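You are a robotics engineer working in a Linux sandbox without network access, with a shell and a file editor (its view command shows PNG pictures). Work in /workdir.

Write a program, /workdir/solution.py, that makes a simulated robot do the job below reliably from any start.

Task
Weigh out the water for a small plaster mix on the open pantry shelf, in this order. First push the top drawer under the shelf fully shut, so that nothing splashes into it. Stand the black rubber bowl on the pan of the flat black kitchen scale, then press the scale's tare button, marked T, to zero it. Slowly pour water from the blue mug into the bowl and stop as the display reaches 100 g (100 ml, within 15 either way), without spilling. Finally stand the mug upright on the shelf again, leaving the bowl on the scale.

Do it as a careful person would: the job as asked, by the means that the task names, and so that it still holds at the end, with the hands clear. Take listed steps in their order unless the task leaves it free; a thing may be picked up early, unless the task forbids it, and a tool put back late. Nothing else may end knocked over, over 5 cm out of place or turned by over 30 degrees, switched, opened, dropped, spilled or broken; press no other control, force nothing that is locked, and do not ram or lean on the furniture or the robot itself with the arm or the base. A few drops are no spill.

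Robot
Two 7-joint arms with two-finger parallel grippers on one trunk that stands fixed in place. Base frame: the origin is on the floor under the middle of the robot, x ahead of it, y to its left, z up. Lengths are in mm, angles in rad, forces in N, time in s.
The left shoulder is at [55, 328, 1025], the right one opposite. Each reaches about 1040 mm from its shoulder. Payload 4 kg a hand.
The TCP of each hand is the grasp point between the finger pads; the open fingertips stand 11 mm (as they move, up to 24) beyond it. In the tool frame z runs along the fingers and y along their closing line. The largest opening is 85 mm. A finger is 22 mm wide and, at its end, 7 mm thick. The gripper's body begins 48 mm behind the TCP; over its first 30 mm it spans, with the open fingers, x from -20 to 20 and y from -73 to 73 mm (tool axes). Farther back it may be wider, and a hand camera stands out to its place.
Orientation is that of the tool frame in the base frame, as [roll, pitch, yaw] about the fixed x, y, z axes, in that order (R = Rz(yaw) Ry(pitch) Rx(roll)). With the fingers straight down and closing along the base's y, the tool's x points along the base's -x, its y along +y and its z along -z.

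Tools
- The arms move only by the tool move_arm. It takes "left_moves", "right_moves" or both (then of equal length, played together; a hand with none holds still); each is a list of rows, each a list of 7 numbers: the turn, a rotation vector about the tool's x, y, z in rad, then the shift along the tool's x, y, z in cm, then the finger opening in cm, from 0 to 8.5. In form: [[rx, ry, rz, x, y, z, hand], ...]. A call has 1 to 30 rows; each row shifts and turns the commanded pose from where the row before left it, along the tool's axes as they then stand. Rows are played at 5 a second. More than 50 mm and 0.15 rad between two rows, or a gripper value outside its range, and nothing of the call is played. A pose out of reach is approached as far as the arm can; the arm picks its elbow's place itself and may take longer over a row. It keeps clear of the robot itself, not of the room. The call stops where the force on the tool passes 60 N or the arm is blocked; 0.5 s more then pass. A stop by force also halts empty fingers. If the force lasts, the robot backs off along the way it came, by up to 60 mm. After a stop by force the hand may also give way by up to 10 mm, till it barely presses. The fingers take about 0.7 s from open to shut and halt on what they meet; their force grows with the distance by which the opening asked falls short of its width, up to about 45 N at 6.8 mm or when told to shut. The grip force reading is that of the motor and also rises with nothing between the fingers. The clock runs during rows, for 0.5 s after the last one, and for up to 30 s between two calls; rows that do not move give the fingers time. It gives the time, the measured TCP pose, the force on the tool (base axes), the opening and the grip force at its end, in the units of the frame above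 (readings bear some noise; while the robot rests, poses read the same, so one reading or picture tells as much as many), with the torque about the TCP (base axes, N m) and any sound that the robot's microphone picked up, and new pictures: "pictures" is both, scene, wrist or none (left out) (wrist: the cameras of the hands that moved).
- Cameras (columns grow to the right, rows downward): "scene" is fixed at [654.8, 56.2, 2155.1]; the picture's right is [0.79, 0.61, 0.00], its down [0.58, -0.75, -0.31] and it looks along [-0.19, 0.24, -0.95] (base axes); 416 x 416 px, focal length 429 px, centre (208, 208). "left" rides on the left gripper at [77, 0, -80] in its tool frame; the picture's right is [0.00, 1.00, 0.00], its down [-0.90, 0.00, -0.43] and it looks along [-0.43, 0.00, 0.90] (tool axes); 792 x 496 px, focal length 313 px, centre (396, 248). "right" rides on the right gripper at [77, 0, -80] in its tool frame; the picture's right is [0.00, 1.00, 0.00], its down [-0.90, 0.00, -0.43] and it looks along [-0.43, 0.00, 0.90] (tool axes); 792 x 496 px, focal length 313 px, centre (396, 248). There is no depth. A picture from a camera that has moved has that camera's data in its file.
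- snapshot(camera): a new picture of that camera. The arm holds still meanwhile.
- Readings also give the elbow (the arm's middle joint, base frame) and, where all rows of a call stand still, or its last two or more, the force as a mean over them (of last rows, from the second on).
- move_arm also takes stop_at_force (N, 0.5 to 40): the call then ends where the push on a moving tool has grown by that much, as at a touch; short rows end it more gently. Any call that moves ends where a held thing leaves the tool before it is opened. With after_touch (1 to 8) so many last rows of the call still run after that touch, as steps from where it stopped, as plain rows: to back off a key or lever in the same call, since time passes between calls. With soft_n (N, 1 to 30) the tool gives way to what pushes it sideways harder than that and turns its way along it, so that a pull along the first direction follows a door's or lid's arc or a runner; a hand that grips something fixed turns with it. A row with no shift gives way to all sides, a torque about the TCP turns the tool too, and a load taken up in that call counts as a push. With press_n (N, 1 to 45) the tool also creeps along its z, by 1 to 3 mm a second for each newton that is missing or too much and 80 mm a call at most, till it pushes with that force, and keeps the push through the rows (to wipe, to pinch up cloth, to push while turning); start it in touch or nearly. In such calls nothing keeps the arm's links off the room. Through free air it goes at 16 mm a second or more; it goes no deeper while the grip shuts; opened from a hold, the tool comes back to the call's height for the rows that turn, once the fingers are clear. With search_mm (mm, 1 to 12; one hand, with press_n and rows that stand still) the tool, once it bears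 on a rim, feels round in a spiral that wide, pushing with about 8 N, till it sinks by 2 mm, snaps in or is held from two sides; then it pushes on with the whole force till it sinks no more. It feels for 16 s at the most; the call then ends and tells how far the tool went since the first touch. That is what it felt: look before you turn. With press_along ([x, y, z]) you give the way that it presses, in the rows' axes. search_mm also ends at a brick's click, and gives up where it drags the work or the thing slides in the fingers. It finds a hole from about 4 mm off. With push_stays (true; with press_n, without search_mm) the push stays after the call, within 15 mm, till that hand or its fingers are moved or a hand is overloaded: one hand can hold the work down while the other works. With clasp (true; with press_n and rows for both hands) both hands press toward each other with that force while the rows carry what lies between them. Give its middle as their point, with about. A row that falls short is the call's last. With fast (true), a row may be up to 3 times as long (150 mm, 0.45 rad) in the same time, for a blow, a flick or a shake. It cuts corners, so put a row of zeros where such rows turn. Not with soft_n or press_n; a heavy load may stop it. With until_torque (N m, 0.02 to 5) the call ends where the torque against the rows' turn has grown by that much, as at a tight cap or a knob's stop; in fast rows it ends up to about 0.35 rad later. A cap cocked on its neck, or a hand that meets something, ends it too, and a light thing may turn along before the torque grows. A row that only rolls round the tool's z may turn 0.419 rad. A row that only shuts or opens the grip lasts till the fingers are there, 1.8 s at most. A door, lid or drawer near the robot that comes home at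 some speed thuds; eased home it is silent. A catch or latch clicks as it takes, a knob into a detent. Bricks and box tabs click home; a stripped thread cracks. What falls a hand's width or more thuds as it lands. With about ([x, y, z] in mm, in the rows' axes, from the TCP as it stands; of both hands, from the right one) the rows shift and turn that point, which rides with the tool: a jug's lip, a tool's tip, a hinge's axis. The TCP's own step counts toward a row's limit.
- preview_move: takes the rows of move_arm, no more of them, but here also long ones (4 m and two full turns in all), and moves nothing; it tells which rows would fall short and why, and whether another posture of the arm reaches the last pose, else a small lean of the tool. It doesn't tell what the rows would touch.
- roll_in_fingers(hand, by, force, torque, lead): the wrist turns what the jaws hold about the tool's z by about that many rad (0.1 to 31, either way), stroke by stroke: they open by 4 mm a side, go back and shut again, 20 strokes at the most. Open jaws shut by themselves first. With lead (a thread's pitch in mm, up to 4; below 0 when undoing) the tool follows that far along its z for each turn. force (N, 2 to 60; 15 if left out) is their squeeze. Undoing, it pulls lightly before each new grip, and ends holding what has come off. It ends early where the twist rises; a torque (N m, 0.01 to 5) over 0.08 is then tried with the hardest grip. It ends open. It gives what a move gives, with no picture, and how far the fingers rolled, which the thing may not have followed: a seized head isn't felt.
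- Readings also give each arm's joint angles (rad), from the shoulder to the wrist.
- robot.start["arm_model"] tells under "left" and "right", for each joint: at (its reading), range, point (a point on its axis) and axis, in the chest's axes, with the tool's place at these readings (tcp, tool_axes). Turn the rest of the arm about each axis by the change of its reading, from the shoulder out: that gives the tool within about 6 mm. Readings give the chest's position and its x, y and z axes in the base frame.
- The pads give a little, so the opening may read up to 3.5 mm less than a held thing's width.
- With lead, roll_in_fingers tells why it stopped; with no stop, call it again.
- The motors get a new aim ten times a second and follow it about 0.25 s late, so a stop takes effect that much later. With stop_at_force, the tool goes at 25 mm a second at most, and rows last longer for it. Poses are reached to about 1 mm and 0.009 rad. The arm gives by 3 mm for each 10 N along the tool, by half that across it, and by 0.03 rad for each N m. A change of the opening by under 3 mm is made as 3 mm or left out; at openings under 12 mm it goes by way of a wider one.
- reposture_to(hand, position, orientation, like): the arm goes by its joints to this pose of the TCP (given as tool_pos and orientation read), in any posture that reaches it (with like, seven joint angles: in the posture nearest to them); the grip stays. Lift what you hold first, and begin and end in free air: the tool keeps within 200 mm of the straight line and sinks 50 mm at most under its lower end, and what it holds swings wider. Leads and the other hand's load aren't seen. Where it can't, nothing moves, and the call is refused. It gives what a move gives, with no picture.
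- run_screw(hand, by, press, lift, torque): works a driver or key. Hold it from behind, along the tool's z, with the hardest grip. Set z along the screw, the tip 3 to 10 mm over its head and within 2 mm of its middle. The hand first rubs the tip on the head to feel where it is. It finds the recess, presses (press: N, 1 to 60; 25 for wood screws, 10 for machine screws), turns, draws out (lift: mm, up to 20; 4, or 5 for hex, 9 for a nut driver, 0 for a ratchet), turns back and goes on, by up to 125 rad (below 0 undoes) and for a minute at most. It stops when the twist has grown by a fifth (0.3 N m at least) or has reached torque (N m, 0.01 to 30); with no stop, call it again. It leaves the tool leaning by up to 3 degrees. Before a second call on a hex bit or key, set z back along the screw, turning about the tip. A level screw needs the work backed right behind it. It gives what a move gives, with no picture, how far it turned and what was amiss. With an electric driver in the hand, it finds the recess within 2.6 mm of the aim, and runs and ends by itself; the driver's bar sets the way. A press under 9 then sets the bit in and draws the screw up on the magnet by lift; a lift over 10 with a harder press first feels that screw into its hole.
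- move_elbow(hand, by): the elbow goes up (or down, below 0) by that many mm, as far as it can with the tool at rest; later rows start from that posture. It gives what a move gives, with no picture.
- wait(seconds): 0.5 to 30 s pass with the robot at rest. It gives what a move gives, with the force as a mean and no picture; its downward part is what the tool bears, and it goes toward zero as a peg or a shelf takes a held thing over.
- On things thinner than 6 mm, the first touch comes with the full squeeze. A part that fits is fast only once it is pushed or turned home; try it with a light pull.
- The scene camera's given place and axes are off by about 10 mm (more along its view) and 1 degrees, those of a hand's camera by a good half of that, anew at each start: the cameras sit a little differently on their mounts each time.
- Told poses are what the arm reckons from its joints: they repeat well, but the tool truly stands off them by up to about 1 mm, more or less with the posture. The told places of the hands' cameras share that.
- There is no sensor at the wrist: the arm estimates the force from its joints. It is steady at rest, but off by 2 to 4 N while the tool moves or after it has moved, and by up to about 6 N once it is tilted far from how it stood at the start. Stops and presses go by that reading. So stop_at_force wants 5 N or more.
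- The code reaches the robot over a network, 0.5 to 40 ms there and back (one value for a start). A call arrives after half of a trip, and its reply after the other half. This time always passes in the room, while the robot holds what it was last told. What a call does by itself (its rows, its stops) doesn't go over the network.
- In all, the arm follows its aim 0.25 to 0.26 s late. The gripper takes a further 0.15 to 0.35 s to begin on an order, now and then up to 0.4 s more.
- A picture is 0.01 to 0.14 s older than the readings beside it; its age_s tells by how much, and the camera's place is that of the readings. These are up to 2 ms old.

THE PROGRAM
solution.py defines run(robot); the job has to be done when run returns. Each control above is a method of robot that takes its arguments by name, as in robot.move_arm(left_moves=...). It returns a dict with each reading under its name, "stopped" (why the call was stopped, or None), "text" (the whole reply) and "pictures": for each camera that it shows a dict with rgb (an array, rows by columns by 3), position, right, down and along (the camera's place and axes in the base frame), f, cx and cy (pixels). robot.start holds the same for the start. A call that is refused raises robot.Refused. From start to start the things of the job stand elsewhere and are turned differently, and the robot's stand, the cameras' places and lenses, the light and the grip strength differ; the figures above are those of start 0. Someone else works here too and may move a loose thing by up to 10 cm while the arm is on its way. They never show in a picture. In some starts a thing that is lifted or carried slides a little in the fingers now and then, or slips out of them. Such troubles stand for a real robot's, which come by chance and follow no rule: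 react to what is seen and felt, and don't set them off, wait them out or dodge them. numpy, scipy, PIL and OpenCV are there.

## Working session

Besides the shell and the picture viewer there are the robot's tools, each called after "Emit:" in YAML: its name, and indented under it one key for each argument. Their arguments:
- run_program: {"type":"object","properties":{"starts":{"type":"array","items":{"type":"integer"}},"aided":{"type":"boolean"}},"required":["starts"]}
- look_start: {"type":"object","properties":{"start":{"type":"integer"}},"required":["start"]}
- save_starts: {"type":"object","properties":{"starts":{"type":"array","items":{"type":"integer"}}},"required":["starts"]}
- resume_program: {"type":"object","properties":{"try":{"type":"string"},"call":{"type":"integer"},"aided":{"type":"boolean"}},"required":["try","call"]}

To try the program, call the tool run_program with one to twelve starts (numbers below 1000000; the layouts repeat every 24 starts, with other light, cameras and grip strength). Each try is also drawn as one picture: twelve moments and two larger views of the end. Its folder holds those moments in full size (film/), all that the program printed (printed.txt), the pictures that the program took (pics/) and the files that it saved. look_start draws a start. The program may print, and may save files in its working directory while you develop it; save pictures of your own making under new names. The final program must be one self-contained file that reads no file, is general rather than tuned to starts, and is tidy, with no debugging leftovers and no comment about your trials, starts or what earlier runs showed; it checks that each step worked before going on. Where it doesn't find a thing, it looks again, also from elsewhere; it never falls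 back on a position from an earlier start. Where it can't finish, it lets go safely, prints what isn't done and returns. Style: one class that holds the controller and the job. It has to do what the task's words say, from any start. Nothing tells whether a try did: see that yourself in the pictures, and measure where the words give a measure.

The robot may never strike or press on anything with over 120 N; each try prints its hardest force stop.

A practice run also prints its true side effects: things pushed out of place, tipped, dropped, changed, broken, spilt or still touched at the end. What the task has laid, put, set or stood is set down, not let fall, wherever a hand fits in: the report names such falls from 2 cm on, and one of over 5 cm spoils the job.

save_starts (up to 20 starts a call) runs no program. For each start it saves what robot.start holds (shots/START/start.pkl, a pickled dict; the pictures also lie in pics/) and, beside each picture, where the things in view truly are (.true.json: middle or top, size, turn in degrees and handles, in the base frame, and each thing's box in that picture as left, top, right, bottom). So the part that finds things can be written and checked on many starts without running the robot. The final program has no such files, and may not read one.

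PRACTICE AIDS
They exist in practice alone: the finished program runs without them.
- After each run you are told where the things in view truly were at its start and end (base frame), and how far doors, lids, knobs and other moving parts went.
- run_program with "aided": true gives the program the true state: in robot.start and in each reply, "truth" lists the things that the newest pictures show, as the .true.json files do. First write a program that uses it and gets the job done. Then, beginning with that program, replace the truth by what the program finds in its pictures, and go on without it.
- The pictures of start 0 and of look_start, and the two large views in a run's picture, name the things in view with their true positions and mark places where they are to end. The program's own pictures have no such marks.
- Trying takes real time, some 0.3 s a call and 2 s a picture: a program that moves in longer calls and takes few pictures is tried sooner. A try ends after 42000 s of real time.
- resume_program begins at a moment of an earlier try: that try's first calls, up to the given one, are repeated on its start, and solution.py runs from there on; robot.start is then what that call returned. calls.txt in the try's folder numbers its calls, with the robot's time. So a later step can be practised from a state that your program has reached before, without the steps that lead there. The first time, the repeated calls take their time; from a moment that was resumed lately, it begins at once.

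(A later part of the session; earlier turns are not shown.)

View /workdir/runs/029_start96/film.png

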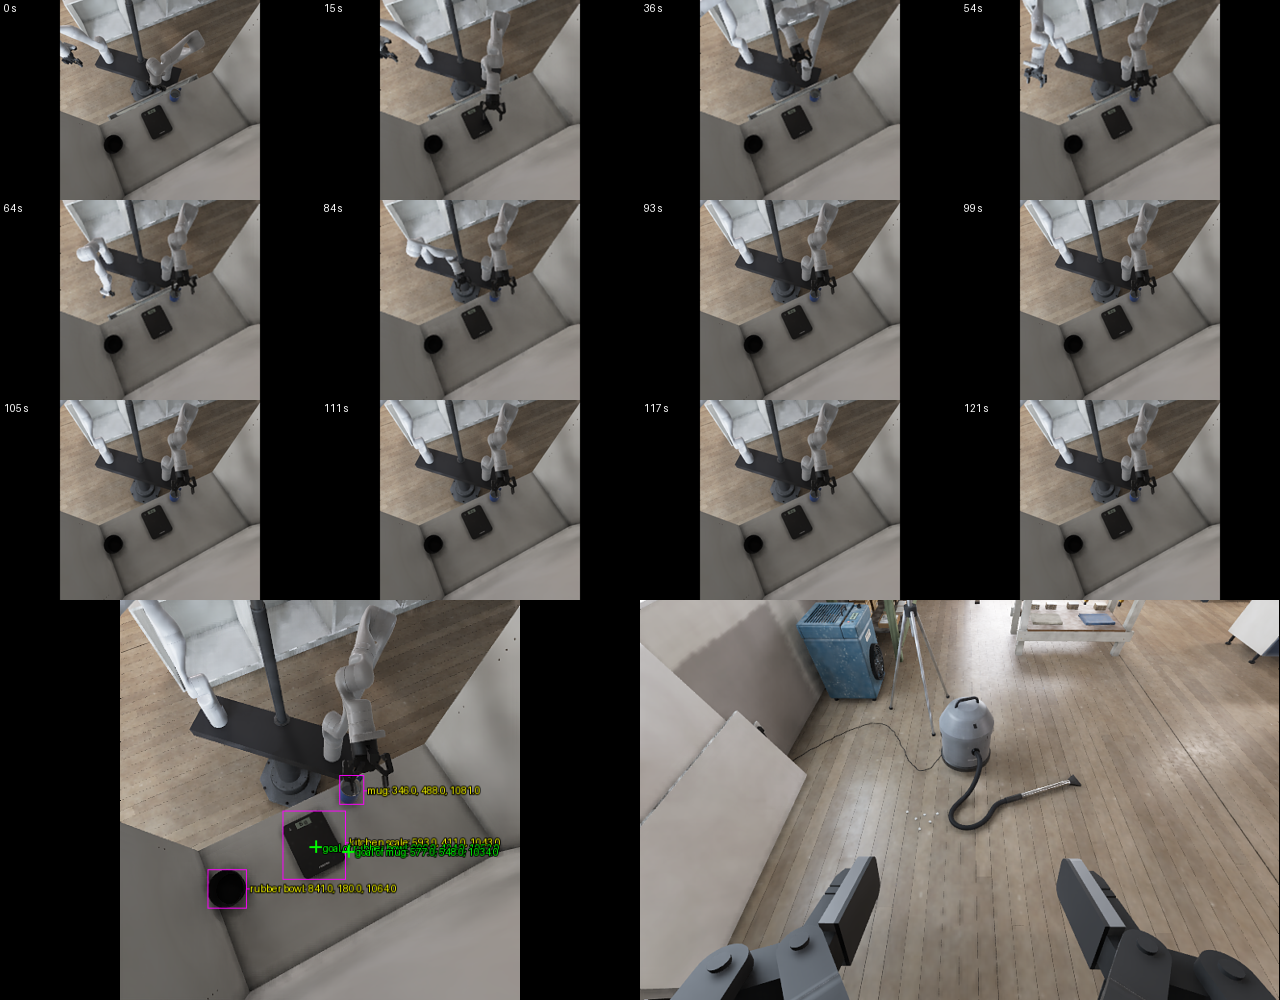

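```bash
cd /workdir; ls dev runs | head -150; wc -l dev/core.py dev/see.py dev/job.py dev/seq.py; cat dev/core.py
```

```text
dev:
act0.py
b1.py
b2.py
b3.py
bench.py
build.py
c1.py
cd.py
core.py
core_v1.py
core_v2.py
core_v3.py
core_v4.py
cr.py
disp.pkl
dry.py
dryall.sh
e1.py
e2.py
e3.py
e4.py
ed.py
exp1.py
g1.py
g2.py
g3.py
g4.py
g5.py
g6.py
g7.py
g8.py
g9.py
hook1.py
job.py
job_v1.py
job_v2.py
job_v3.py
job_v4.py
lay.py
m.png
m2.png
m5.pkl
mkexp.sh
mont.py
off1.py
off2.py
pm.py
s1.py
scenes0.png
scenes12.png
see.py
see_v1.py
see_v2.py
see_v3.py
see_v4.py
seq.py
seq_v2.py
seq_v3.py
seq_v4.py
summ.py
t1.py
t10.py
t11.py
t12.py
t13.py
t14.py
t2.py
t3.py
t4.py
t5.py
t6.py
t7.py
t8.py
t9.py
tail.py
uv.py
v0.py
v1.py
v10.py
v11.py
v12.py
v2.py
v3.py
v4.py
v5.py
v6.py
v7.py
v8.py
v9.py
vexp.py
vis.py
vv.py
w1.py
w2.py
w3.py
w4.py
w5.py
x0.py
x1.py
xlib.py

runs:
003_start2
004_start2
005_start2
006_start2
007_start2
008_start2
009_start2
010_start2
011_start2
012_start0
012_start15
012_start3
013_start0
013_start1
013_start10
013_start11
013_start13
013_start23
013_start4
013_start5
013_start6
013_start7
013_start8
013_start9
014_start9
015_start2
016_start5
017_start5
018_start7
019_start7
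020_start7
021_start7
022_start7
023_start25
023_start28
023_start29
023_start30
023_start33
023_start34
023_start36
023_start39
023_start40
023_start41
023_start44
023_start46
024_start48
024_start50
  565 dev/core.py
  319 dev/see.py
  189 dev/job.py
  409 dev/seq.py
 1482 total
"""Weigh 100 g of water into the rubber bowl on the pantry shelf.

Lengths are in mm and angles in rad. Poses are 4 x 4 frames in the base frame. A thing's frame
lies in the middle of its foot; the mug's x points along its handle and the scale's y away from
its display. The bay's frame lies in the middle of the shelf top, with y pointing into the pantry.
"""
from functools import partial
from itertools import product
from types import SimpleNamespace

import cv2
import numpy as np
from scipy.optimize import least_squares
from scipy.spatial.transform import Rotation

HANDS = ("left", "right")
LOOSE = ("mug", "scale", "bowl")
DEG = np.pi / 180
X, Y, Z = np.eye(3)

SHELF_HEIGHT = 1034.0
SHELF_HALF = (508.0, 256.0)
SHELF_THICKNESS = 15.0
# The top rail of the drawer's front in the bay's frame: two heights, and its depth when shut.
RAIL_TOP, RAIL_MIDDLE, RAIL_SHUT = -70.0, -80.0, -228.5
SCALE_SIZE = (170.0, 220.0, 18.0)
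PAN = (0.0, 18.0, 18.0)
BUTTON = (55.0, -86.0, 21.0)
DISPLAY = (0.0, -86.0, 18.5)
DISPLAY_SIZE = (60.0, 24.0)
# The middle line of each vessel's wall: radius at the foot, radius at the rim, height, half thickness.
WALLS = {"bowl": (51.0, 59.5, 60.0, 2.5), "mug": (37.5, 37.5, 95.0, 1.5)}
HANDLE = np.array([(42, 0, 79), (52, 0, 81), (62, 0, 77), (69, 0, 68), (71, 0, 57), (68, 0, 45),
                   (61, 0, 35), (52, 0, 28), (42, 0, 24)], float)
HANDLE_BALLS = np.insert(HANDLE, 3, 7, axis=1)
ABOVE_THINGS = 105.0
CAMERA = np.array([[0, -0.903, -0.43, 77], [1, 0, 0, 0], [0, -0.43, 0.903, -80], [0, 0, 0, 1]])
CAMERA_DIP = 25.5 * DEG
# Edges of one open finger's pad in the tool frame, the darker side on their left.
PAD_EDGES = [((11, 43.8, -25), (11, 43.8, 5), 9), ((11, 49, 5), (11, 49, -25), 7),
             ((11, 48.5, -27.8), (11, 44.3, -27.8), 4), ((-9, 42.6, -27.8), (9, 42.6, -27.8), 7),
             ((-11, 42.6, 5), (-11, 42.6, -25), 9), ((6, 42.6, 10.8), (-6, 42.6, 10.8), 7),
             ((11, 48, 7.3), (11, 44, 7.3), 4)]
# The room that a plan leaves round each kind of obstacle.
MARGINS = {"walls": 8, "shelf": 8, "drawer": 10, "scale": 8, "bowl": 10, "mug": 10, "handle": 10, "robot": 30}

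# For finding each thing: the first search's reach, the thing's radius and its edges' full contrast.
SOUGHT = {"bay": (20, 500, 0.12), "scale": (14, 120, 0.5), "bowl": (12, 0, 0.5), "mug": (12, 65, 0.15),
          "display": (4, 30, 0.5), "pads": (1.5, 0, 0.25)}
# What may stand between a camera and each thing.
HIDDEN_BY = {"bay": ("scale", "bowl", "mug"), "scale": ("bowl", "mug"), "bowl": ("mug",)}
LEAST_SCORE = 0.13
# The middle lines of the display's bold letters, in hundredths of the font's size.
GLYPHS = {
    "0": "28,64 16,59 11,46 11,21 17,8 28,5 41,10 45,24 45,47 41,59 28,64",
    "1": "12,56 31,63 29,6 12,5 47,6",
    "2": "11,55 18,62 30,64 42,60 45,50 40,38 17,20 8,7 47,6",
    "3": "10,56 19,62 29,64 42,59 45,49 34,35 25,35 34,35 47,21 42,8 28,5 18,6 9,14",
    "4": "39,5 40,62 33,61 5,20 50,19",
    "5": "43,64 13,63 11,37 31,40 42,37 47,25 44,12 34,5 21,6 10,12",
    "6": "43,59 31,64 18,61 10,46 11,19 18,8 30,4 42,9 47,22 42,35 33,38 12,36",
    "7": "9,64 46,62 31,35 24,22 21,5",
    "8": "28,36 17,40 10,53 17,61 28,64 40,61 46,53 38,38 17,35 8,19 14,7 28,4 41,7 47,20 39,33 28,36",
    "9": "11,11 24,5 39,8 46,24 44,51 39,61 27,64 13,59 10,44 14,33 27,30 44,33",
    "g": "49,43 26,49 15,44 11,28 14,10 25,5 45,9 49,47 48,-5 41,-14 28,-16 14,-11",
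    "-": "9,26 24,26",
}
ADVANCES = {"#": 55.6, " ": 27.8, "g": 61.1, "-": 33.3}
FONT_SIZE, LINE_WIDTH = 21.3, 50.4

WIDE = 85.0
# The two grips: the fingers' opening, how far back and up they start, and the least and most width of a good hold.
PINCH = SimpleNamespace(opening=34.0, back=22.0, up=24.0, least=1.0, most=12.0)
CLASP = SimpleNamespace(opening=WIDE, back=65.0, up=0.0, least=72.0, most=82.0)
TARGET_GRAMS, ENOUGH_GRAMS = 100, 90
ROUNDS = 16
# How far the mug's lip stands past the bowl's middle, by degrees of tilt; slow water curls back under it.
LIP_PAST_MIDDLE = ((0, 30, 45, 55, 65, 90), (0, 22, 36, 36, 32, 22))
DEEPEST_DIP = 30.0
# How far round the mug's rim the pouring lip may lie from the line of the fingers.
ASIDES = np.array([-60, -50, -40, -30, -15, 15, 30, 40, 50, 60]) * DEG


def frame(place=(0, 0, 0), turn=(0, 0, 0)):
    """Frames from places and rotation vectors, over any leading axes."""
    place, turn = np.broadcast_arrays(np.asarray(place, float), np.asarray(turn, float))
    out = np.tile(np.eye(4), place.shape[:-1] + (1, 1))
    out[..., :3, :3] = Rotation.from_rotvec(turn.reshape(-1, 3).copy()).as_matrix().reshape(place.shape + (3,))
    out[..., :3, 3] = place
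    return out


def along(axis, amount):
    return frame(place=np.multiply.outer(amount, axis))


def about(axis, angle):
    return frame(turn=np.multiply.outer(angle, axis))


def aim(heading, dip, roll=0.0):
    """The tool pointing toward a heading and dipping under the level, its camera on top."""
    return about(Z, heading) @ about(Y, np.pi / 2 + dip) @ about(Z, np.pi + roll)


def place_of(poses):
    return poses[..., :3, 3]


def heading_of(vectors):
    return np.arctan2(vectors[..., 1], vectors[..., 0])


def turn_of(poses):
    return Rotation.from_matrix(poses[..., :3, :3].reshape(-1, 3, 3)).as_rotvec().reshape(poses.shape[:-2] + (3,))


def upright(poses, height=SHELF_HEIGHT):
    """The frames set upright at a height, keeping their places in plan and their headings."""
    return along(Z, height) @ frame(place_of(poses) * (1, 1, 0)) @ about(Z, heading_of(poses[..., :3, 0]))


def distance(poses, others):
    return np.linalg.norm(place_of(poses) - place_of(others), axis=-1)


def on_scale(pose):
    """Whether a thing stands as high as the scale's top."""
    return pose[2, 3] > SHELF_HEIGHT + SCALE_SIZE[2] - 1


def carry(poses, points):
    """Points (m, 3) given in each of the frames, in the frames' parent."""
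    return np.asarray(points, float) @ np.swapaxes(poses[..., :3, :3], -1, -2) + poses[..., None, :3, 3]


def spoke(radius, height, angle):
    return np.stack([radius * np.cos(angle), radius * np.sin(angle), np.full_like(angle, height)], -1)


def ring(radius, height, count):
    return spoke(radius, height, np.arange(count) * 2 * np.pi / count)


def choices(*options):
    """Every combination of the options, one flat array for each."""
    return [grid.ravel() for grid in np.meshgrid(*[np.asarray(o, float) for o in options], indexing="ij")]


def chain(*parts):
    """Ways (n, k, 4, 4) from single poses (n, 4, 4) and runs of poses (n, j, 4, 4)."""
    return np.concatenate([p[:, None] if p.ndim == 3 else p for p in parts], 1)


def fill(ways, step=30.0, turn=0.13):
    """The ways with enough poses put in that none is over a step or a turn from the last."""
    out = [ways[:, :1]]
    for start, end in zip(np.swapaxes(ways, 0, 1), np.swapaxes(ways, 0, 1)[1:]):
        shift, spin = place_of(end) - place_of(start), turn_of(np.linalg.inv(start) @ end)
        count = max(1, np.linalg.norm(shift, axis=1).max() / step, np.linalg.norm(spin, axis=1).max() / turn)
        share = np.linspace(0, 1, int(np.ceil(count)) + 1)[1:, None]
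        out.append(frame(place=shift[:, None] * share) @ start[:, None] @ frame(turn=spin[:, None] * share))
    return np.concatenate(out, 1)


def box_gap(points, low, high):
    """Signed distance from points to a box."""
    out = np.maximum(np.float32(low) - points, points - np.float32(high))
    return np.linalg.norm(np.maximum(out, 0), axis=-1) + np.minimum(out.max(-1), 0)


def ball_gap(points, balls):
    """Distance from points to the nearest of some balls (x, y, z, radius)."""
    gap = np.full(points.shape[:-1], np.inf, np.float32)
    x, y, z = np.ascontiguousarray(np.moveaxis(points, -1, 0))
    for bx, by, bz, radius in np.float32(balls):
        np.minimum(gap, np.sqrt((x - bx) ** 2 + (y - by) ** 2 + (z - bz) ** 2) - radius, out=gap)
    return gap


def strokes(line):
    """A line of points as short strokes (..., m, 2, 3)."""
    return np.stack([line[..., :-1, :], line[..., 1:, :]], -2)


def arc(radius, height, middle):
    """Circles as 36 strokes each, anticlockwise, with their middle strokes at these angles."""
    return strokes(spoke(radius, height, middle[:, None] + np.linspace(-np.pi, np.pi, 37)))


def rectangle(width, depth, corner, count):
    """The sides of a rectangle round the origin, anticlockwise, without its corners."""
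    x, y = width / 2, depth / 2
    ends = [((x, corner - y, 0), (x, y - corner, 0)), ((x - corner, y, 0), (corner - x, y, 0))]
    half = np.concatenate([strokes(np.linspace(*pair, count + 1)) for pair in ends])
    return np.concatenate([half, -half])


def shifts(xs, ys, zs=(0,)):
    """A grid of frames."""
    return frame(np.transpose(choices(xs, ys, zs)))


def glyph(letter):
    """A letter's ink, rows running upward; row 48 lies on the display's middle line."""
    line = np.array([point.split(",") for point in GLYPHS[letter].split()], np.int32) + np.int32([0, 24])
    ink = cv2.polylines(np.zeros((100, 62), np.float32), [line], False, 1, 12)
    return cv2.GaussianBlur(ink, (0, 0), 3)[2:98, :int(ADVANCES.get(letter, ADVANCES["#"]))]


def both_ways(lines):
    return np.concatenate([lines, lines[..., ::-1, :]], -3)


def sample(image, pixels):
    """The image at pixels (..., 2); NaN outside it."""
    flat = np.nan_to_num(np.float32(pixels).reshape(-1, 2), nan=-9)
    rows = np.pad(flat, ((0, -len(flat) % 1024), (0, 0))).reshape(-1, 1024, 2)
    values = cv2.remap(image, rows, None, cv2.INTER_LINEAR, borderValue=np.nan)
    return values.ravel()[:len(flat)].reshape(pixels.shape[:-1])


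class WaterWeigher:
    """Shuts the drawer, stands the bowl on the scale, tares, pours and puts the mug back."""

    def __init__(self, robot):
        self.robot = robot
        self.state = robot.start
        self.random = np.random.default_rng(0)
        self.command = {hand: self.pose(hand) for hand in HANDS}
        self.opening = {hand: WIDE for hand in HANDS}
        self.things = {}
        self.seen_from = dict.fromkeys(LOOSE, np.inf)
        self.missing = set(LOOSE)
        self.rail = RAIL_SHUT - 300
        self.wall_doubt = 40.0
        self.parked = set()
        self.exits = {}
        self.load = None
        self.shut = self.tared = self.poured = self.dry = self.clicked = False
        self.grams = self.setbacks = 0
        self.mount = {camera: np.eye(4) for camera in (*HANDS, "scene")}

    # ---- The arms as the planner knows them ----

    def pose(self, hand):
        turn = Rotation.from_euler("xyz", self.state[hand + "_orientation"]).as_rotvec()
        return frame(self.state[hand + "_tool_pos"], turn)

    def joints(self, hand):
        return np.array(self.state[hand + "_joint angles"])

    def limits(self, hand):
        return np.array(self.robot.start["arm_model"][hand]["range"]).T

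    def forward(self, hand, joints):
        """Tool poses, and a point on each joint's axis with that axis, for joint angles (n, 7)."""
        model = self.robot.start["arm_model"][hand]
        link = np.tile(frame(self.robot.start["chest position"]), (len(joints), 1, 1))
        points, axes = [], []
        for angle, point, axis in zip((joints - model["at"]).T, np.array(model["point"]), np.array(model["axis"])):
            points.append(link[:, :3, :3] @ point + place_of(link))
            axes.append(link[:, :3, :3] @ axis)
            twist = np.zeros((4, 4))
            twist[:3, :3], twist[:3, 3] = np.cross(np.eye(3), axis), np.cross(point, axis)
            angle = angle[:, None, None]
            link = link @ (np.eye(4) + np.sin(angle) * twist + (1 - np.cos(angle)) * (twist @ twist))
        tool = frame(model["tcp"], Rotation.from_matrix(np.transpose(model["tool_axes"])).as_rotvec())
        return link @ tool, np.stack(points, 1), np.stack(axes, 1)

    def solve(self, hand, joints, goals, rounds):
        """Least joint motion toward the goals, as the arm does it; also how far off it ends (mm)."""
        for left in range(rounds, -1, -1):
            tool, points, axes = self.forward(hand, joints)
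            spin = np.cross(tool[:, :3, :3], goals[:, :3, :3], axis=1).sum(2) / 2
            error = np.hstack([(place_of(goals) - place_of(tool)) / 300, spin])
            if not left:
                return joints, np.abs((tool - goals)[:, :3] * [300, 300, 300, 1]).max((1, 2)), points
            jacobian = np.concatenate([np.cross(axes, place_of(tool)[:, None] - points) / 300, axes], 2)
            square = np.swapaxes(jacobian, 1, 2) @ jacobian + 5e-4 * np.eye(6)
            step = (jacobian @ np.linalg.solve(square, error[..., None]))[..., 0]
            step /= np.maximum(1, np.abs(step).max(1, keepdims=True) / 0.5)
            joints = np.clip(joints + step, *self.limits(hand))

    @staticmethod
    def fingertip(opening):
        """How far the fingertips stand beyond the TCP."""
        return 57 * np.sqrt(1 - (opening / 114 - 0.11) ** 2) - 33

    def hand_balls(self, opening):
        """The hand as balls (x, y, z, radius) in the tool frame."""
        half, tip = opening / 2, self.fingertip(opening)
        corner, pivot = np.array([half + 24, tip - 52]), np.array([55 + 0.08 * opening, -66 - 0.26 * opening])
        finger = [(7, half + 4, tip - 4, 4), (4, half + 7, tip - 13, 7), (4, half + 7, tip - 23, 7),
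                  (4, half + 7, tip - 33, 7), (9, half + 11, tip - 48, 10), (11, half / 2 + 10, tip / 2 - 62, 8),
                  (6, *corner, 9), (6, *(corner + pivot) / 2, 9), (6, *pivot, 9)]
        fingers = [(sx * x, sy * y, z, r) for x, y, z, r in finger for sx in (-1, 1) for sy in (-1, 1)]
< truncated lines 454-462 >
        wall = np.vstack([ring(foot + (rim - foot) * s, half + (height - 2 * half) * s, 16) for s in (0, .4, .7, 1)])
        balls = np.column_stack([wall, np.full(len(wall), half)])
        return np.vstack([balls, HANDLE_BALLS]) if name == "mug" else balls

    @staticmethod
    def arm_balls(points):
        """Upper arm and forearm as ball centres and radii, from the points on the joints' axes."""
        shoulder, elbow, wrist = (points[..., k, None, :] for k in (1, 3, 5))
        upper = shoulder + (elbow - shoulder) * np.array([.4, .6, .8, 1])[:, None]
        lower = elbow + (wrist - elbow) * np.array([.25, .5, .75])[:, None]
        return np.concatenate([upper, lower], -2), np.array([50, 50, 55, 70, 55, 50, 55.0])

    def body_balls(self, hand, joints):
        """A whole arm with its hand, coarsely, at each of the joint angles (n, 7)."""
        tool, points, _ = self.forward(hand, joints)
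        centres, radii = self.arm_balls(points)
        coarse = np.array([(0, -40, -15, 35), (0, 40, -15, 35), (0, -42, -68, 40), (0, 42, -68, 40),
                           (75, 0, -105, 32), (-10, 0, -120, 55), (35, 0, -160, 62), (0, 0, -235, 48),
                           (0, 0, -305, 62)], float)
        centres = np.concatenate([centres, carry(tool, coarse[:, :3])], 1)
        return np.column_stack([centres.reshape(-1, 3), np.tile(np.r_[radii, coarse[:, 3]], len(joints))])

    # ---- Clearance ----

    def gap(self, name, points, hand):
        """Distance from points to one kind of obstacle, as it concerns this hand."""
        if name == "robot":
            other = self.other(hand)
            trunk = np.minimum(box_gap(points, (-100, -470, 0), (170, 470, 745)),
                               box_gap(points, (-90, -32, 0), (-26, 32, 2000)))
            arm = ball_gap(points, self.body_balls(other, self.joints(other)[None]))
            return np.minimum(np.minimum(trunk, arm), points[..., 0] + 300)
        owner = {"handle": "mug", "mug": "mug", "bowl": "bowl", "scale": "scale"}.get(name, "bay")
        if owner not in self.things:
            return np.full(points.shape[:-1], np.inf)
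        pose = np.float32(self.things[owner])
        local = (points - place_of(pose)) @ pose[:3, :3]
        wide, deep = SHELF_HALF
        if name == "walls":
            out, inward = wide - np.abs(local[..., 0]), -deep - local[..., 1]
            sides = np.hypot(np.maximum(out, 0), np.maximum(inward, 0)) + np.minimum(np.maximum(out, inward), 0)
            return np.minimum(sides, deep - local[..., 1]) - self.wall_doubt
        if name in ("shelf", "things"):
            top = ABOVE_THINGS if name == "things" else 0
            front = -deep - 35 * (name == "things")
            return box_gap(local, (-wide, front, -SHELF_THICKNESS), (wide, deep, top))
        if name == "drawer":
            return box_gap(local, (-wide, self.rail, -1100), (wide, deep, RAIL_TOP))
        if name == "scale":
            half = np.array(SCALE_SIZE) / 2
            return box_gap(local - np.float32(Z * half), -half, half)
        if name == "handle":
            return ball_gap(local, HANDLE_BALLS)
        foot, rim, height, half = WALLS[name]
        level = np.clip(local[..., 2], 0, height - half)
        aside = np.hypot(local[..., 0], local[..., 1]) - foot - (rim - foot) * level / height
        return np.hypot(aside, local[..., 2] - level) - half

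    def crowding(self, hand, centres, radii, margins, ease=8.0):
        """For each row of ball centres a cost that grows near obstacles; infinite within a margin."""
        cost = np.zeros(len(centres))
        centres = np.float32(centres)
        for name, margin in margins.items():
            alive = np.flatnonzero(np.isfinite(cost))
            if margin is not None and len(alive):
                spare = (self.gap(name, centres[alive], hand) - radii).reshape(len(alive), -1).min(1) - margin
                cost[alive] += np.where(spare < 0, np.inf, 2 * np.exp(-np.abs(spare) / ease))
        return cost

    @staticmethod
    def own(name):
        """Margins that leave out a vessel which is being carried."""
        return dict.fromkeys(("mug", "handle") if name == "mug" else (name,))

    def hand_cost(self, hand, ways, opening, **margins):
        """The cost of the hand's ways; margins may be changed by name, or left out with None."""
        balls = self.hand_balls(opening)
        return self.crowding(hand, carry(fill(ways), balls[:, :3]), balls[:, 3], {**MARGINS, **margins})

    def load_cost(self, hand, ways, name, **margins):
        """The cost of a vessel's own ways, which may start or end on the shelf."""
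        balls = self.vessel_balls(name)
        margins = {**MARGINS, **self.own(name), "shelf": None, "drawer": None, **margins}
        return self.crowding(hand, carry(fill(ways), balls[:, :3]), balls[:, 3], margins)

    # ---- Planning ----

    @staticmethod
    def other(hand):
        return HANDS[hand == "left"]

    def bearing(self, hand, pose):
        """The heading from this hand's shoulder to a frame."""
        return heading_of(place_of(pose) - self.robot.start["arm_model"][hand]["point"][1])

    def overreach(self, hand, ways):
        """A cost for ways that take the wrist very far from the shoulder or very near it."""
        shoulder = np.add(self.robot.start["arm_model"][hand]["point"][1], self.robot.start["chest position"])
        reach = np.linalg.norm(carry(ways, [(0, 0, -310)])[..., 0, :] - shoulder, axis=-1)
        spare = np.minimum(728 - reach, reach - 265).min(1)
        return np.where(spare < 0, np.inf, 2 * np.exp(-np.abs(spare) / 25))

    @staticmethod
    def strain(points):
        """A cost for postures that the arm may decline: the hand high or far back, the elbow low or folded."""
        upper, line = (points[..., k, :] - points[..., 1, :] for k in (3, 5))
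        reach = np.linalg.norm(line, axis=-1)
        elbow = upper[..., 2] - (upper * line).sum(-1) * line[..., 2] / reach ** 2
        spare = np.min([1540 - points[..., 5:, 2].max(-1), line[..., 0], elbow + 10, reach - 265], 0)
        return 2 * np.exp(-spare / 25)

    def postures(self, hand, ways, from_here=False, tries=8):
        """The arm's cost for each way, and its joint angles along it from the best posture.

        from_here leads the ways on from the present posture.
        """
        count, (low, high) = len(ways), self.limits(hand)
        if from_here:
            steps, tries = fill(chain(np.tile(self.command[hand], (count, 1, 1)), ways)), 1
            joints = np.tile(self.joints(hand), (count, 1))
        else:
            steps = np.repeat(fill(ways), tries, 0)
            joints = self.random.uniform((-1.5, .2, -2, .8, -1.8, -1.5, -2.2), (1, 1.2, 1, 2, 1.8, 1.5, 2.2),
                                         (count * tries, 7))
            joints[::tries] = self.joints(hand)
        joints = self.solve(hand, joints, steps[:, 0], 3 if from_here else 20)[0]
        track, misses, points = [], [], []
        for goals in np.swapaxes(steps, 0, 1):
            joints, miss, axis_points = self.solve(hand, joints, goals, 2)
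            track.append(joints), misses.append(miss), points.append(axis_points)
        track, points = np.stack(track, 1), np.stack(points, 1)
        spare = np.minimum(track - low, high - track).min(1)
        spare[:, 3] = np.minimum(spare[:, 3], track[:, :, 3].min(1) - 0.25)
        pace = np.abs(np.diff(track, axis=1, prepend=track[:, :1])).max((1, 2))
        cost = 3 * np.exp(-spare / 0.15).sum(1) + 12 * pace ** 2 + 0.08 * np.abs(track[:, 0] - self.joints(hand)).sum(1)
        cost += np.maximum(0, SHELF_HEIGHT + 120 - points[:, :, 3, 2].min(1)) / 100 + self.strain(points).max(1)
        cost[(np.max(misses, 0) > 2) | (spare.min(1) < (0 if from_here else 0.06)) | (pace > 0.6)] = np.inf
        alive = np.isfinite(cost)
        if alive.any():
            room = {"walls": 10, "shelf": 10, "drawer": 10, "bowl": 15, "mug": 15, "robot": 15 if from_here else 30}
            cost[alive] += self.crowding(hand, *self.arm_balls(points[alive]), room, ease=25)
        best = cost.reshape(count, tries).argmin(1) + np.arange(count) * tries
        return cost[best], track[best]

    def plans(self, hand, ways_for, from_here, keep):
        """Such of the more promising ways as the arm can follow. After setbacks others get their chance."""
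        ways, cost, *settings = ways_for(hand)
        cost = cost + self.overreach(hand, ways) + min(self.setbacks, 4) * self.random.random(len(cost))
        order = np.argsort(cost)[:np.isfinite(cost).sum()]
        if not len(order):
            return []
        if len(order) > keep:
            order = order[np.int32(np.linspace(0, 1, keep) ** 2.5 * (len(order) - keep)) + np.arange(keep)]
        return [SimpleNamespace(hand=hand, way=ways[index], cost=cost[index] + arm, track=track,
                                settings=[setting[index] for setting in settings])
                for index, arm, track in zip(order, *self.postures(hand, ways[order], from_here)) if np.isfinite(arm)]

    def choose(self, ways_for, hands=HANDS, from_here=False, suits=None, keep=100):
        """The best plan for any of the hands that suits, or None."""
        plans = [plan for hand in hands for plan in self.plans(hand, ways_for, from_here, keep)]
        return next(filter(suits, sorted(plans, key=lambda plan: plan.cost)), None)

    # ---- Moving ----

    def play(self, hand, steps, **options):
        """Moves through closely spaced poses. Returns why the move was stopped, if it was."""
        self.parked.discard(hand)
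        self.clicked = False
        for first in range(0, len(steps), 30):
            part = steps[first:first + 30]
            moves = np.linalg.inv(np.concatenate([self.command[hand][None], part[:-1]])) @ part
            rows = np.column_stack([turn_of(moves), place_of(moves) / 10, np.full(len(part), self.opening[hand] / 10)])
            self.state = self.robot.move_arm(**{hand + "_moves": rows.tolist()}, **options)
            self.clicked |= "click" in self.state["text"]
            short = "out of reach" in self.state["text"]
            self.command[hand] = self.pose(hand) if self.state["stopped"] or short else part[-1]
            if short:
                raise RuntimeError(f"the {hand} arm fell short of its way")
            if "left the tool" in self.state["text"]:
                self.load, self.exits[hand] = None, ()
                raise RuntimeError("the vessel slipped from the fingers")
            if self.state["stopped"]:
                return self.state["stopped"]
        return None

    def feel(self, hand, goal, force, step=4.0):
        """Moves slowly toward the goal till the push has grown by this force. Tells whether it did."""
        steps = fill(np.array([[self.command[hand], goal]]), step, 0.02)[0, 1:]
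        return bool(self.play(hand, steps, stop_at_force=force))

    def go(self, hand, *poses, step=30.0, turn=0.1):
        """Moves through the poses, easing off toward the last; any stop is an error."""
        steps = fill(np.array([[self.command[hand], *poses]]), step, turn)
        steps = np.concatenate([steps[0, 1:-1], fill(steps[:, -2:], step / 2, turn / 2)[0, 1:]])
        stopped = self.play(hand, steps)
        if stopped:
            raise RuntimeError(stopped)

    def grip(self, hand, opening):
        """Sets the fingers and returns the opening that they come to."""
        self.opening[hand] = opening
        self.play(hand, self.command[hand][None])
        return self.state[hand + "_grip_width"]

    def detour_cost(self, hand, vias, goal, count):
        """The cost of going by the joints to a posture through each of the vias, looked at in so many steps.

        Where the way begins or ends within a margin, that margin is narrowed to suit.
        """
        tracks = np.concatenate([np.linspace(self.joints(hand), vias, count, axis=1),
                                 np.linspace(vias, goal, count, axis=1)], 1)
        tools, points, _ = self.forward(hand, tracks.reshape(-1, 7))
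        (centres, radii), balls = self.arm_balls(points), self.hand_balls(WIDE)
        centres = np.float32(np.concatenate([centres, carry(tools, balls[:, :3])], 1))
        radii = np.r_[radii, balls[:, 3]]
        margins = {name: min(margin, (self.gap(name, centres[[0, -1]], hand) - radii).min() - 1)
                   for name, margin in {"walls": 7, "things": 0, "drawer": 7, "robot": 20}.items()}
        cost = (self.crowding(hand, centres, radii, margins, ease=35) + self.strain(points)).reshape(len(vias), -1)
        return cost.max(1) + 3 * cost.mean(1) + 0.5 * np.linalg.norm(np.diff(tracks, axis=1), axis=2).sum(1)

    def detour(self, hand, goal):
        """Postures that lead to the goal by the joints, staying above everything that may stand on the shelf."""
        start = self.joints(hand)
        for spread in (0.5, 1.0, 1.5):
            vias = (start + goal) / 2 + self.random.normal(size=(120, 7)) * np.linspace(0, spread, 120)[:, None]
            vias = np.clip(vias, *(self.limits(hand) * 0.95 + 0.02))
            best = np.argsort(self.detour_cost(hand, vias, goal, 12))[:16]
            cost = self.detour_cost(hand, vias[best], goal, 90)
            if np.isfinite(cost.min()):
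                via = vias[best[cost.argmin()]]
                legs = [(start, goal)] if best[cost.argmin()] == 0 else [(start, via), (via, goal)]
                return np.vstack([np.linspace(a, b, int(np.abs(b - a).max() / 0.8) + 2)[1:] for a, b in legs])
        raise RuntimeError(f"no free way for the {hand} arm")

    def assume(self, hand, joints):
        """Goes to a posture close by. Tells whether the arm took it."""
        tool = self.forward(hand, joints[None])[0][0]
        try:
            self.state = self.robot.reposture_to(
                hand=hand, position=place_of(tool).tolist(), like=joints.tolist(),
                orientation=Rotation.from_matrix(tool[:3, :3]).as_euler("xyz").tolist())
        except self.robot.Refused:
            return False
        self.command[hand] = self.pose(hand)
        if self.state["stopped"]:
            raise RuntimeError(self.state["stopped"])
        return np.abs(self.joints(hand) - joints).max() < 0.5

    def swing(self, hand, goal):
        """Goes by the joints to a posture, planning anew if the arm leaves the planned way."""
        self.parked.discard(hand)
        if not any(all(self.assume(hand, joints) for joints in self.detour(hand, goal)) for _ in range(3)):
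            raise RuntimeError(f"the {hand} arm does not come to its posture")

    def lifted(self, poses, spare=25.0):
        """The tool poses raised till the whole hand is above everything on the shelf."""
        balls = self.hand_balls(WIDE)
        lowest = (carry(poses, balls[:, :3])[..., 2] - balls[:, 3]).min(-1)
        return along(Z, np.maximum(0, SHELF_HEIGHT + ABOVE_THINGS + spare - lowest)) @ poses
```

```bash
cd /workdir; cat dev/job.py
```

```text
    # ---- Ways for the steps of the job ----

    def park_ways(self, hand):
        """Poses back toward the hand's own shoulder and out to its side."""
        side = 1 if hand == "left" else -1
        swivel, reach, height, dip = choices(np.arange(0, 100, 15) * DEG * side, (420, 500), (1250, 1330),
                                             (30 * DEG, 55 * DEG))
        shoulder = np.multiply(self.robot.start["arm_model"][hand]["point"][1], (1, 1, 0))
        ways = chain(frame(shoulder) @ about(Z, swivel) @ along(X, reach) @ along(Z, height) @ aim(0, dip))
        cost = self.hand_cost(hand, ways, WIDE, walls=50, things=40) + np.abs(np.abs(swivel) - 35 * DEG)
        return ways, cost + 3 * np.exp(-self.gap("things", place_of(ways[:, 0]), hand) / 100)

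    def lookout_ways(self, hand):
        """Poses whose camera sees the whole shelf and the floor before the drawer."""
        across, out, height, veer = choices(np.arange(-300, 301, 75), (-450, -400, -350), (340, 400, 460),
                                            np.arange(-30, 31, 15) * DEG)
        eyes = self.things["bay"] @ frame(np.transpose([across, out, height])) @ aim(np.pi / 2 + veer, 58 * DEG)
        ways = chain(eyes @ about(Y, CAMERA_DIP) @ frame(-place_of(CAMERA)))
        cost = np.abs(across + 100 * (1 if hand == "left" else -1)) / 150 + np.abs(out + 400) / 100 + np.abs(veer)
        return ways, cost + np.abs(height - 400) / 100 + self.hand_cost(hand, ways, WIDE, walls=30)

    def drawer_ways(self, hand):
        """Pushes on the drawer's top rail with shut fingers: ready, at the rail, shut."""
        bay = self.things["bay"]
        across, slant, dip, roll = choices(np.arange(-240, 241, 60), np.arange(-45, 46, 15) * DEG,
                                           np.array([5, 15, 25]) * DEG, np.array([-90, 0, 90]) * DEG)
        tool = bay @ along(X, across) @ along(Z, RAIL_MIDDLE) @ aim(np.pi / 2 + slant, dip, roll)
        tool = tool @ along(Z, -self.fingertip(0) + 2)
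        inward = bay[:3, 1]
        corners = carry(tool, [(x, y, self.fingertip(0) - 1) for x in (-10, 10) for y in (-6.5, 6.5)])
        lead = corners[np.arange(len(tool)), np.argmax(corners @ inward, 1)] - place_of(bay)
        tool = along(Z, 0.7 * (RAIL_MIDDLE - lead[:, 2])) @ along(inward, -lead @ inward) @ tool
        ways = chain(*[along(inward, depth) @ tool for depth in (self.rail - 35, RAIL_SHUT)])
        cost = self.hand_cost(hand, ways, 0, drawer=None) + np.abs(across) / 300 + np.abs(slant) + 0.3 * np.abs(roll)
        return ways, cost + self.hand_cost(hand, ways[:, :1], WIDE, things=2, drawer=10)

    def approach(self, poses, grip):
        """Ways to grips at these poses: from above the things, to just before the vessel, to the grip."""
        before = along(Z, grip.up) @ poses @ along(Z, -grip.back)
        return chain(self.lifted(before @ along(Z, -45)), before, poses)

    def pinches(self, hand, name):
        """Grips on a vessel's rim, one finger inside, with their costs."""
        vessel = self.things[name]
        foot, rim, height, _ = WALLS[name]
        veer, dip, side = choices(np.arange(-60, 61, 15) * DEG, np.arange(30, 81, 10) * DEG, (-1, 1))
        lean = np.arctan((rim - foot) / height)
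        poses = (vessel @ about(Z, self.bearing(hand, vessel) + veer - heading_of(vessel[:3, 0])) @ along(Y, side * rim)
                 @ along(Z, height) @ about(X, -side * lean) @ along(Z, -10) @ aim(0, dip) @ along(Z, -8))
        ways = self.approach(poses, PINCH)
        cost = self.hand_cost(hand, fill(ways, 10), PINCH.opening, **{name: 1.5, "handle": 4})
        return ways, cost + self.overreach(hand, ways) + 0.3 * np.abs(veer) + np.maximum(0, 55 * DEG - dip) * 2

    def clasps(self, hand):
        """Grips round the mug's body, with their costs. A fingertip in the handle's loop is a last resort."""
        mug = self.things["mug"]
        veer, dip, height = choices(np.arange(-78, 79, 6) * DEG, np.arange(10, 61, 10) * DEG, (50, 60, 70))
        poses = frame(place_of(mug)) @ along(Z, height) @ aim(self.bearing(hand, mug) + veer, dip)
        ways = self.approach(poses, CLASP)
        cost = self.hand_cost(hand, ways, WIDE, mug=1.5, handle=4, walls=6) + self.overreach(hand, ways)
        in_loop = np.abs(np.cos(heading_of(poses[:, :3, 2]) - heading_of(mug[:3, 0]))) < 0.4
        return ways, cost + 0.3 * np.abs(veer) + (height - 50) / 40 + 3 * in_loop

    def move_ways(self, hand, name, grip, ends, efforts):
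        """Ways that take a vessel, carry it low to one of the ends and leave it there.

        Also returns their costs and their ends.
        """
        vessel = self.things[name]
        grips, cost = self.pinches(hand, name) if grip is PINCH else self.clasps(hand)
        pick, goal = np.int32(choices(np.argsort(cost)[:24], range(len(ends))))
        start, end = np.tile(vessel, (len(pick), 1, 1)), ends[goal]
        level = np.maximum(vessel[2, 3], end[:, 2, 3]) + 15
        load = chain(start, along(Z, level - vessel[2, 3]) @ start, along(Z, level - end[:, 2, 3]) @ end, end)
        tools = load @ (np.linalg.inv(vessel) @ grips[pick, -1])[:, None]
        tools = chain(tools, self.approach(tools[:, -1], grip)[:, 1::-1])
        cost = cost[pick] + efforts[goal] + self.overreach(hand, tools)
        alive = np.isfinite(cost)
        if alive.any():
            cost[alive] += self.hand_cost(hand, tools[alive], grip.opening, **self.own(name)) / 2
            cost[alive] += self.load_cost(hand, load[alive, 1:3], name, walls=-5, scale=3) / 2
        return chain(grips[pick], tools[:, 1:]), cost, end

    def bowl_ways(self, hand):
        """Ways that stand the bowl in the middle of the pan."""
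        bowl, pan = self.things["bowl"], self.things["scale"] @ frame(PAN)
        turn = heading_of(bowl[:3, 0]) + self.bearing(hand, pan) - self.bearing(hand, bowl)
        ends = frame(place_of(pan)) @ about(Z, turn + np.arange(-45, 46, 15) * DEG)
        return self.move_ways(hand, "bowl", PINCH, ends, np.zeros(len(ends)))

    def tare_ways(self, hand):
        """Presses on the button with the lowest edge of the shut fingers: above, near, down."""
        button = frame(carry(self.things["scale"], [BUTTON])[0])
        veer, dip = choices(np.arange(-45, 46, 15) * DEG, np.arange(25, 81, 10) * DEG)
        press = button @ aim(self.bearing(hand, button) + veer, dip) @ frame((9, 0, 1 - self.fingertip(0)))
        ways = chain(self.lifted(press @ along(Z, -40)), along(Z, 15) @ press, along(Z, -4) @ press)
        cost = self.hand_cost(hand, ways, 0, scale=None) + 0.3 * np.abs(veer) + np.abs(dip - 60 * DEG)
        return ways, cost

    def mug_ways(self, hand, grip):
        """Ways that stand the mug beside the scale with its handle slanting away from the robot."""
        mug, scale = self.things["mug"], self.things["scale"]
        across, depth, turn = choices((-260, -190, 190, 260), (-130, -40), np.arange(0, 360, 20) * DEG)
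        beside = carry(np.linalg.inv(self.things["bay"]), [place_of(scale)])[0, 0]
        ends = self.things["bay"] @ along(X, np.clip(beside + across, -400, 400)) @ along(Y, depth) @ about(Z, turn)
        slant = np.abs((heading_of(ends[:, :3, 0]) - self.bearing("left", ends) + np.pi) % (2 * np.pi) - np.pi)
        effort = distance(ends, mug) / 150 + 2 * np.abs(slant - 55 * DEG)
        effort += np.linalg.norm(turn_of(np.linalg.inv(mug) @ ends), axis=1)
        effort += self.load_cost(hand, chain(ends), "mug", scale=35, walls=50)
        best = np.argsort(effort)[:60]
        return self.move_ways(hand, "mug", grip, ends[best], effort[best])

    def pour_poses(self, hold, aside, heading, tilts):
        """The mug's poses over the bowl at each tilt, as low as it and the hand can go.

        hold is the tool in the mug's frame; the lip that pours lies aside of the tool's line, and
        the tool keeps its heading throughout. Slow water clings to the mug's side, so that side
        stays over the bowl from lip to foot. Also returns the lip's heights over the bowl's rim.
        """
        _, radius, height, _ = WALLS["mug"]
        lip = heading_of(hold[:, :3, 2]) + aside
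        tilted = about(Y, tilts) @ (frame((-radius, 0, -height)) @ about(Z, -lip))[:, None]
        facing = heading[:, None] - heading_of((tilted @ hold[:, None])[..., :3, 2])
        poses = about(Z, facing) @ along(X, np.interp(tilts / DEG, *LIP_PAST_MIDDLE)) @ tilted
        hand, mug = self.hand_balls(2 * radius)[:-3], self.vessel_balls("mug")
        centres = np.concatenate([carry(poses @ hold[:, None], hand[:, :3]), carry(poses, mug[:, :3])], 2)
        radii = np.r_[hand[:, 3], mug[:, 3]]
        _, rim, depth, _ = WALLS["bowl"]
        outside = np.hypot(centres[..., 0], centres[..., 1]) - rim
        floor = 9 - np.clip(np.abs(outside) - radii - 9, 0, np.where(outside > 0, depth - 5, DEEPEST_DIP))
        rise = (floor + radii - centres[..., 2]).max(2)
        return frame(place_of(self.things["bowl"])) @ along(Z, depth + rise) @ poses, rise

    def pour_ways(self, hand):
        """Ways that clasp the mug, bring it over the bowl and tilt it, with their costs and settings."""
        mug = self.things["mug"]
        clasps, cost = self.clasps(hand)
        ranks = np.linspace(0, 1, 16) ** 1.5 * max(0, np.isfinite(cost).sum() - 1) * 0.9
        pick, aside, veer = choices(np.argsort(cost)[np.unique(np.int32(ranks))], ASIDES, np.arange(-45, 46, 15) * DEG)
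        pick = np.int32(pick)
        hold = np.linalg.inv(mug) @ clasps[pick, -1]
        free = np.cos(heading_of(hold[:, :3, 2]) + aside) < np.cos(55 * DEG)
        heading = self.bearing(hand, self.things["bowl"]) + veer
        tilts = np.array([0, 20, 40, 55, 70, 80]) * DEG
        poses, rise = self.pour_poses(hold, aside, heading, tilts)
        start = np.tile(mug, (len(pick), 1, 1))
        load = chain(start, along(Z, poses[:, 0, 2, 3] - mug[2, 3]) @ start, poses)
        tools = load @ hold[:, None]
        cost = cost[pick] + self.overreach(hand, tools) + rise[:, 3:].mean(1) / 15 + 0.3 * np.abs(veer)
        cost += np.where(free, np.maximum(0, np.abs(aside) - 30 * DEG) * 8, np.inf)
        cost += max(0, mug[1, 3] if hand == "right" else -mug[1, 3]) / 50
        alive = np.isfinite(cost)
        if alive.any():
            cost[alive] += self.hand_cost(hand, tools[alive, 1:], 78, **self.own("mug"), bowl=4, walls=4) / 2
            cost[alive] += self.load_cost(hand, load[alive, 1:], "mug", bowl=2, walls=0) / 2
        return chain(clasps[pick], tools[:, 1:]), cost, aside, heading

    def carry_ways(self, hand, goal):
        """Ways that carry the held mug low as far as they can, and only then rise to a pose over the bowl."""
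        rise = along(Z, goal[2, 3] - self.load_pose()[2, 3])
        highs = fill(np.array([[rise @ self.load_pose(), goal]]), 20)[0]
        load = chain(np.tile(self.load_pose(), (len(highs), 1, 1)), np.linalg.inv(rise) @ highs, highs,
                     np.tile(goal, (len(highs), 1, 1)))
        cost = self.hand_cost(hand, load @ self.load.hold, 78, **self.own("mug"), walls=4, shelf=2)
        cost += self.load_cost(hand, load, "mug", bowl=6, walls=0) + distance(highs, goal) / 30
        return load @ self.load.hold, cost

    def watch_ways(self, hand, busy, from_here):
        """Ways to poses whose camera sees the display, and the bowl above it, past the balls of the busy arm."""
        display = self.things["scale"] @ frame(DISPLAY)
        veer, dip, away, above = choices(np.arange(-90, 91, 15) * DEG, np.arange(30, 71, 10) * DEG,
                                         (190, 230, 280, 350, 430), np.array([-14, -4, 6, 16]) * DEG)
        eyes = frame(place_of(display)) @ aim(self.bearing(hand, display) + veer, dip) @ along(Z, -away)
        tools = eyes @ about(Y, CAMERA_DIP - above) @ frame(-place_of(CAMERA))
        ways = chain(np.tile(self.command[hand], (len(tools), 1, 1)) if from_here else self.lifted(tools), tools)
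        bowl = carry(np.linalg.inv(tools @ CAMERA), carry(self.things["bowl"], [Z * WALLS["bowl"][2]]))[:, 0]
        cost = self.hand_cost(hand, ways, WIDE, robot=None) + self.overreach(hand, ways)
        cost += away / np.sqrt(np.sin(dip)) / 100 + np.clip(np.arctan2(-bowl[:, 1], bowl[:, 2]) / DEG - 20, 0, 20) / 6
        alive = np.flatnonzero(np.isfinite(cost))
        balls = self.hand_balls(WIDE)
        centres = carry(fill(ways, 80, 0.4)[alive], balls[:, :3])
        spare = (ball_gap(np.float32(centres), busy) - balls[:, 3]).min((1, 2)) - 35
        corners = carry(display, [(x, y, 0) for x in (-30, 0, 30) for y in (-12, 12)])[:, None]
        sight = corners + (place_of(eyes)[alive, None, None] - corners) * np.linspace(0.05, 1, 20)[:, None]
        seen = np.minimum(ball_gap(np.float32(sight), busy), self.gap("bowl", sight, hand)).min((1, 2))
        cost[alive] += 2 * np.exp(-np.abs(spare) / 25) + 2 * np.exp(-np.abs(seen) / 10)
        cost[alive[(spare < 0) | (seen < 0)]] = np.inf
        return ways, cost, away
```

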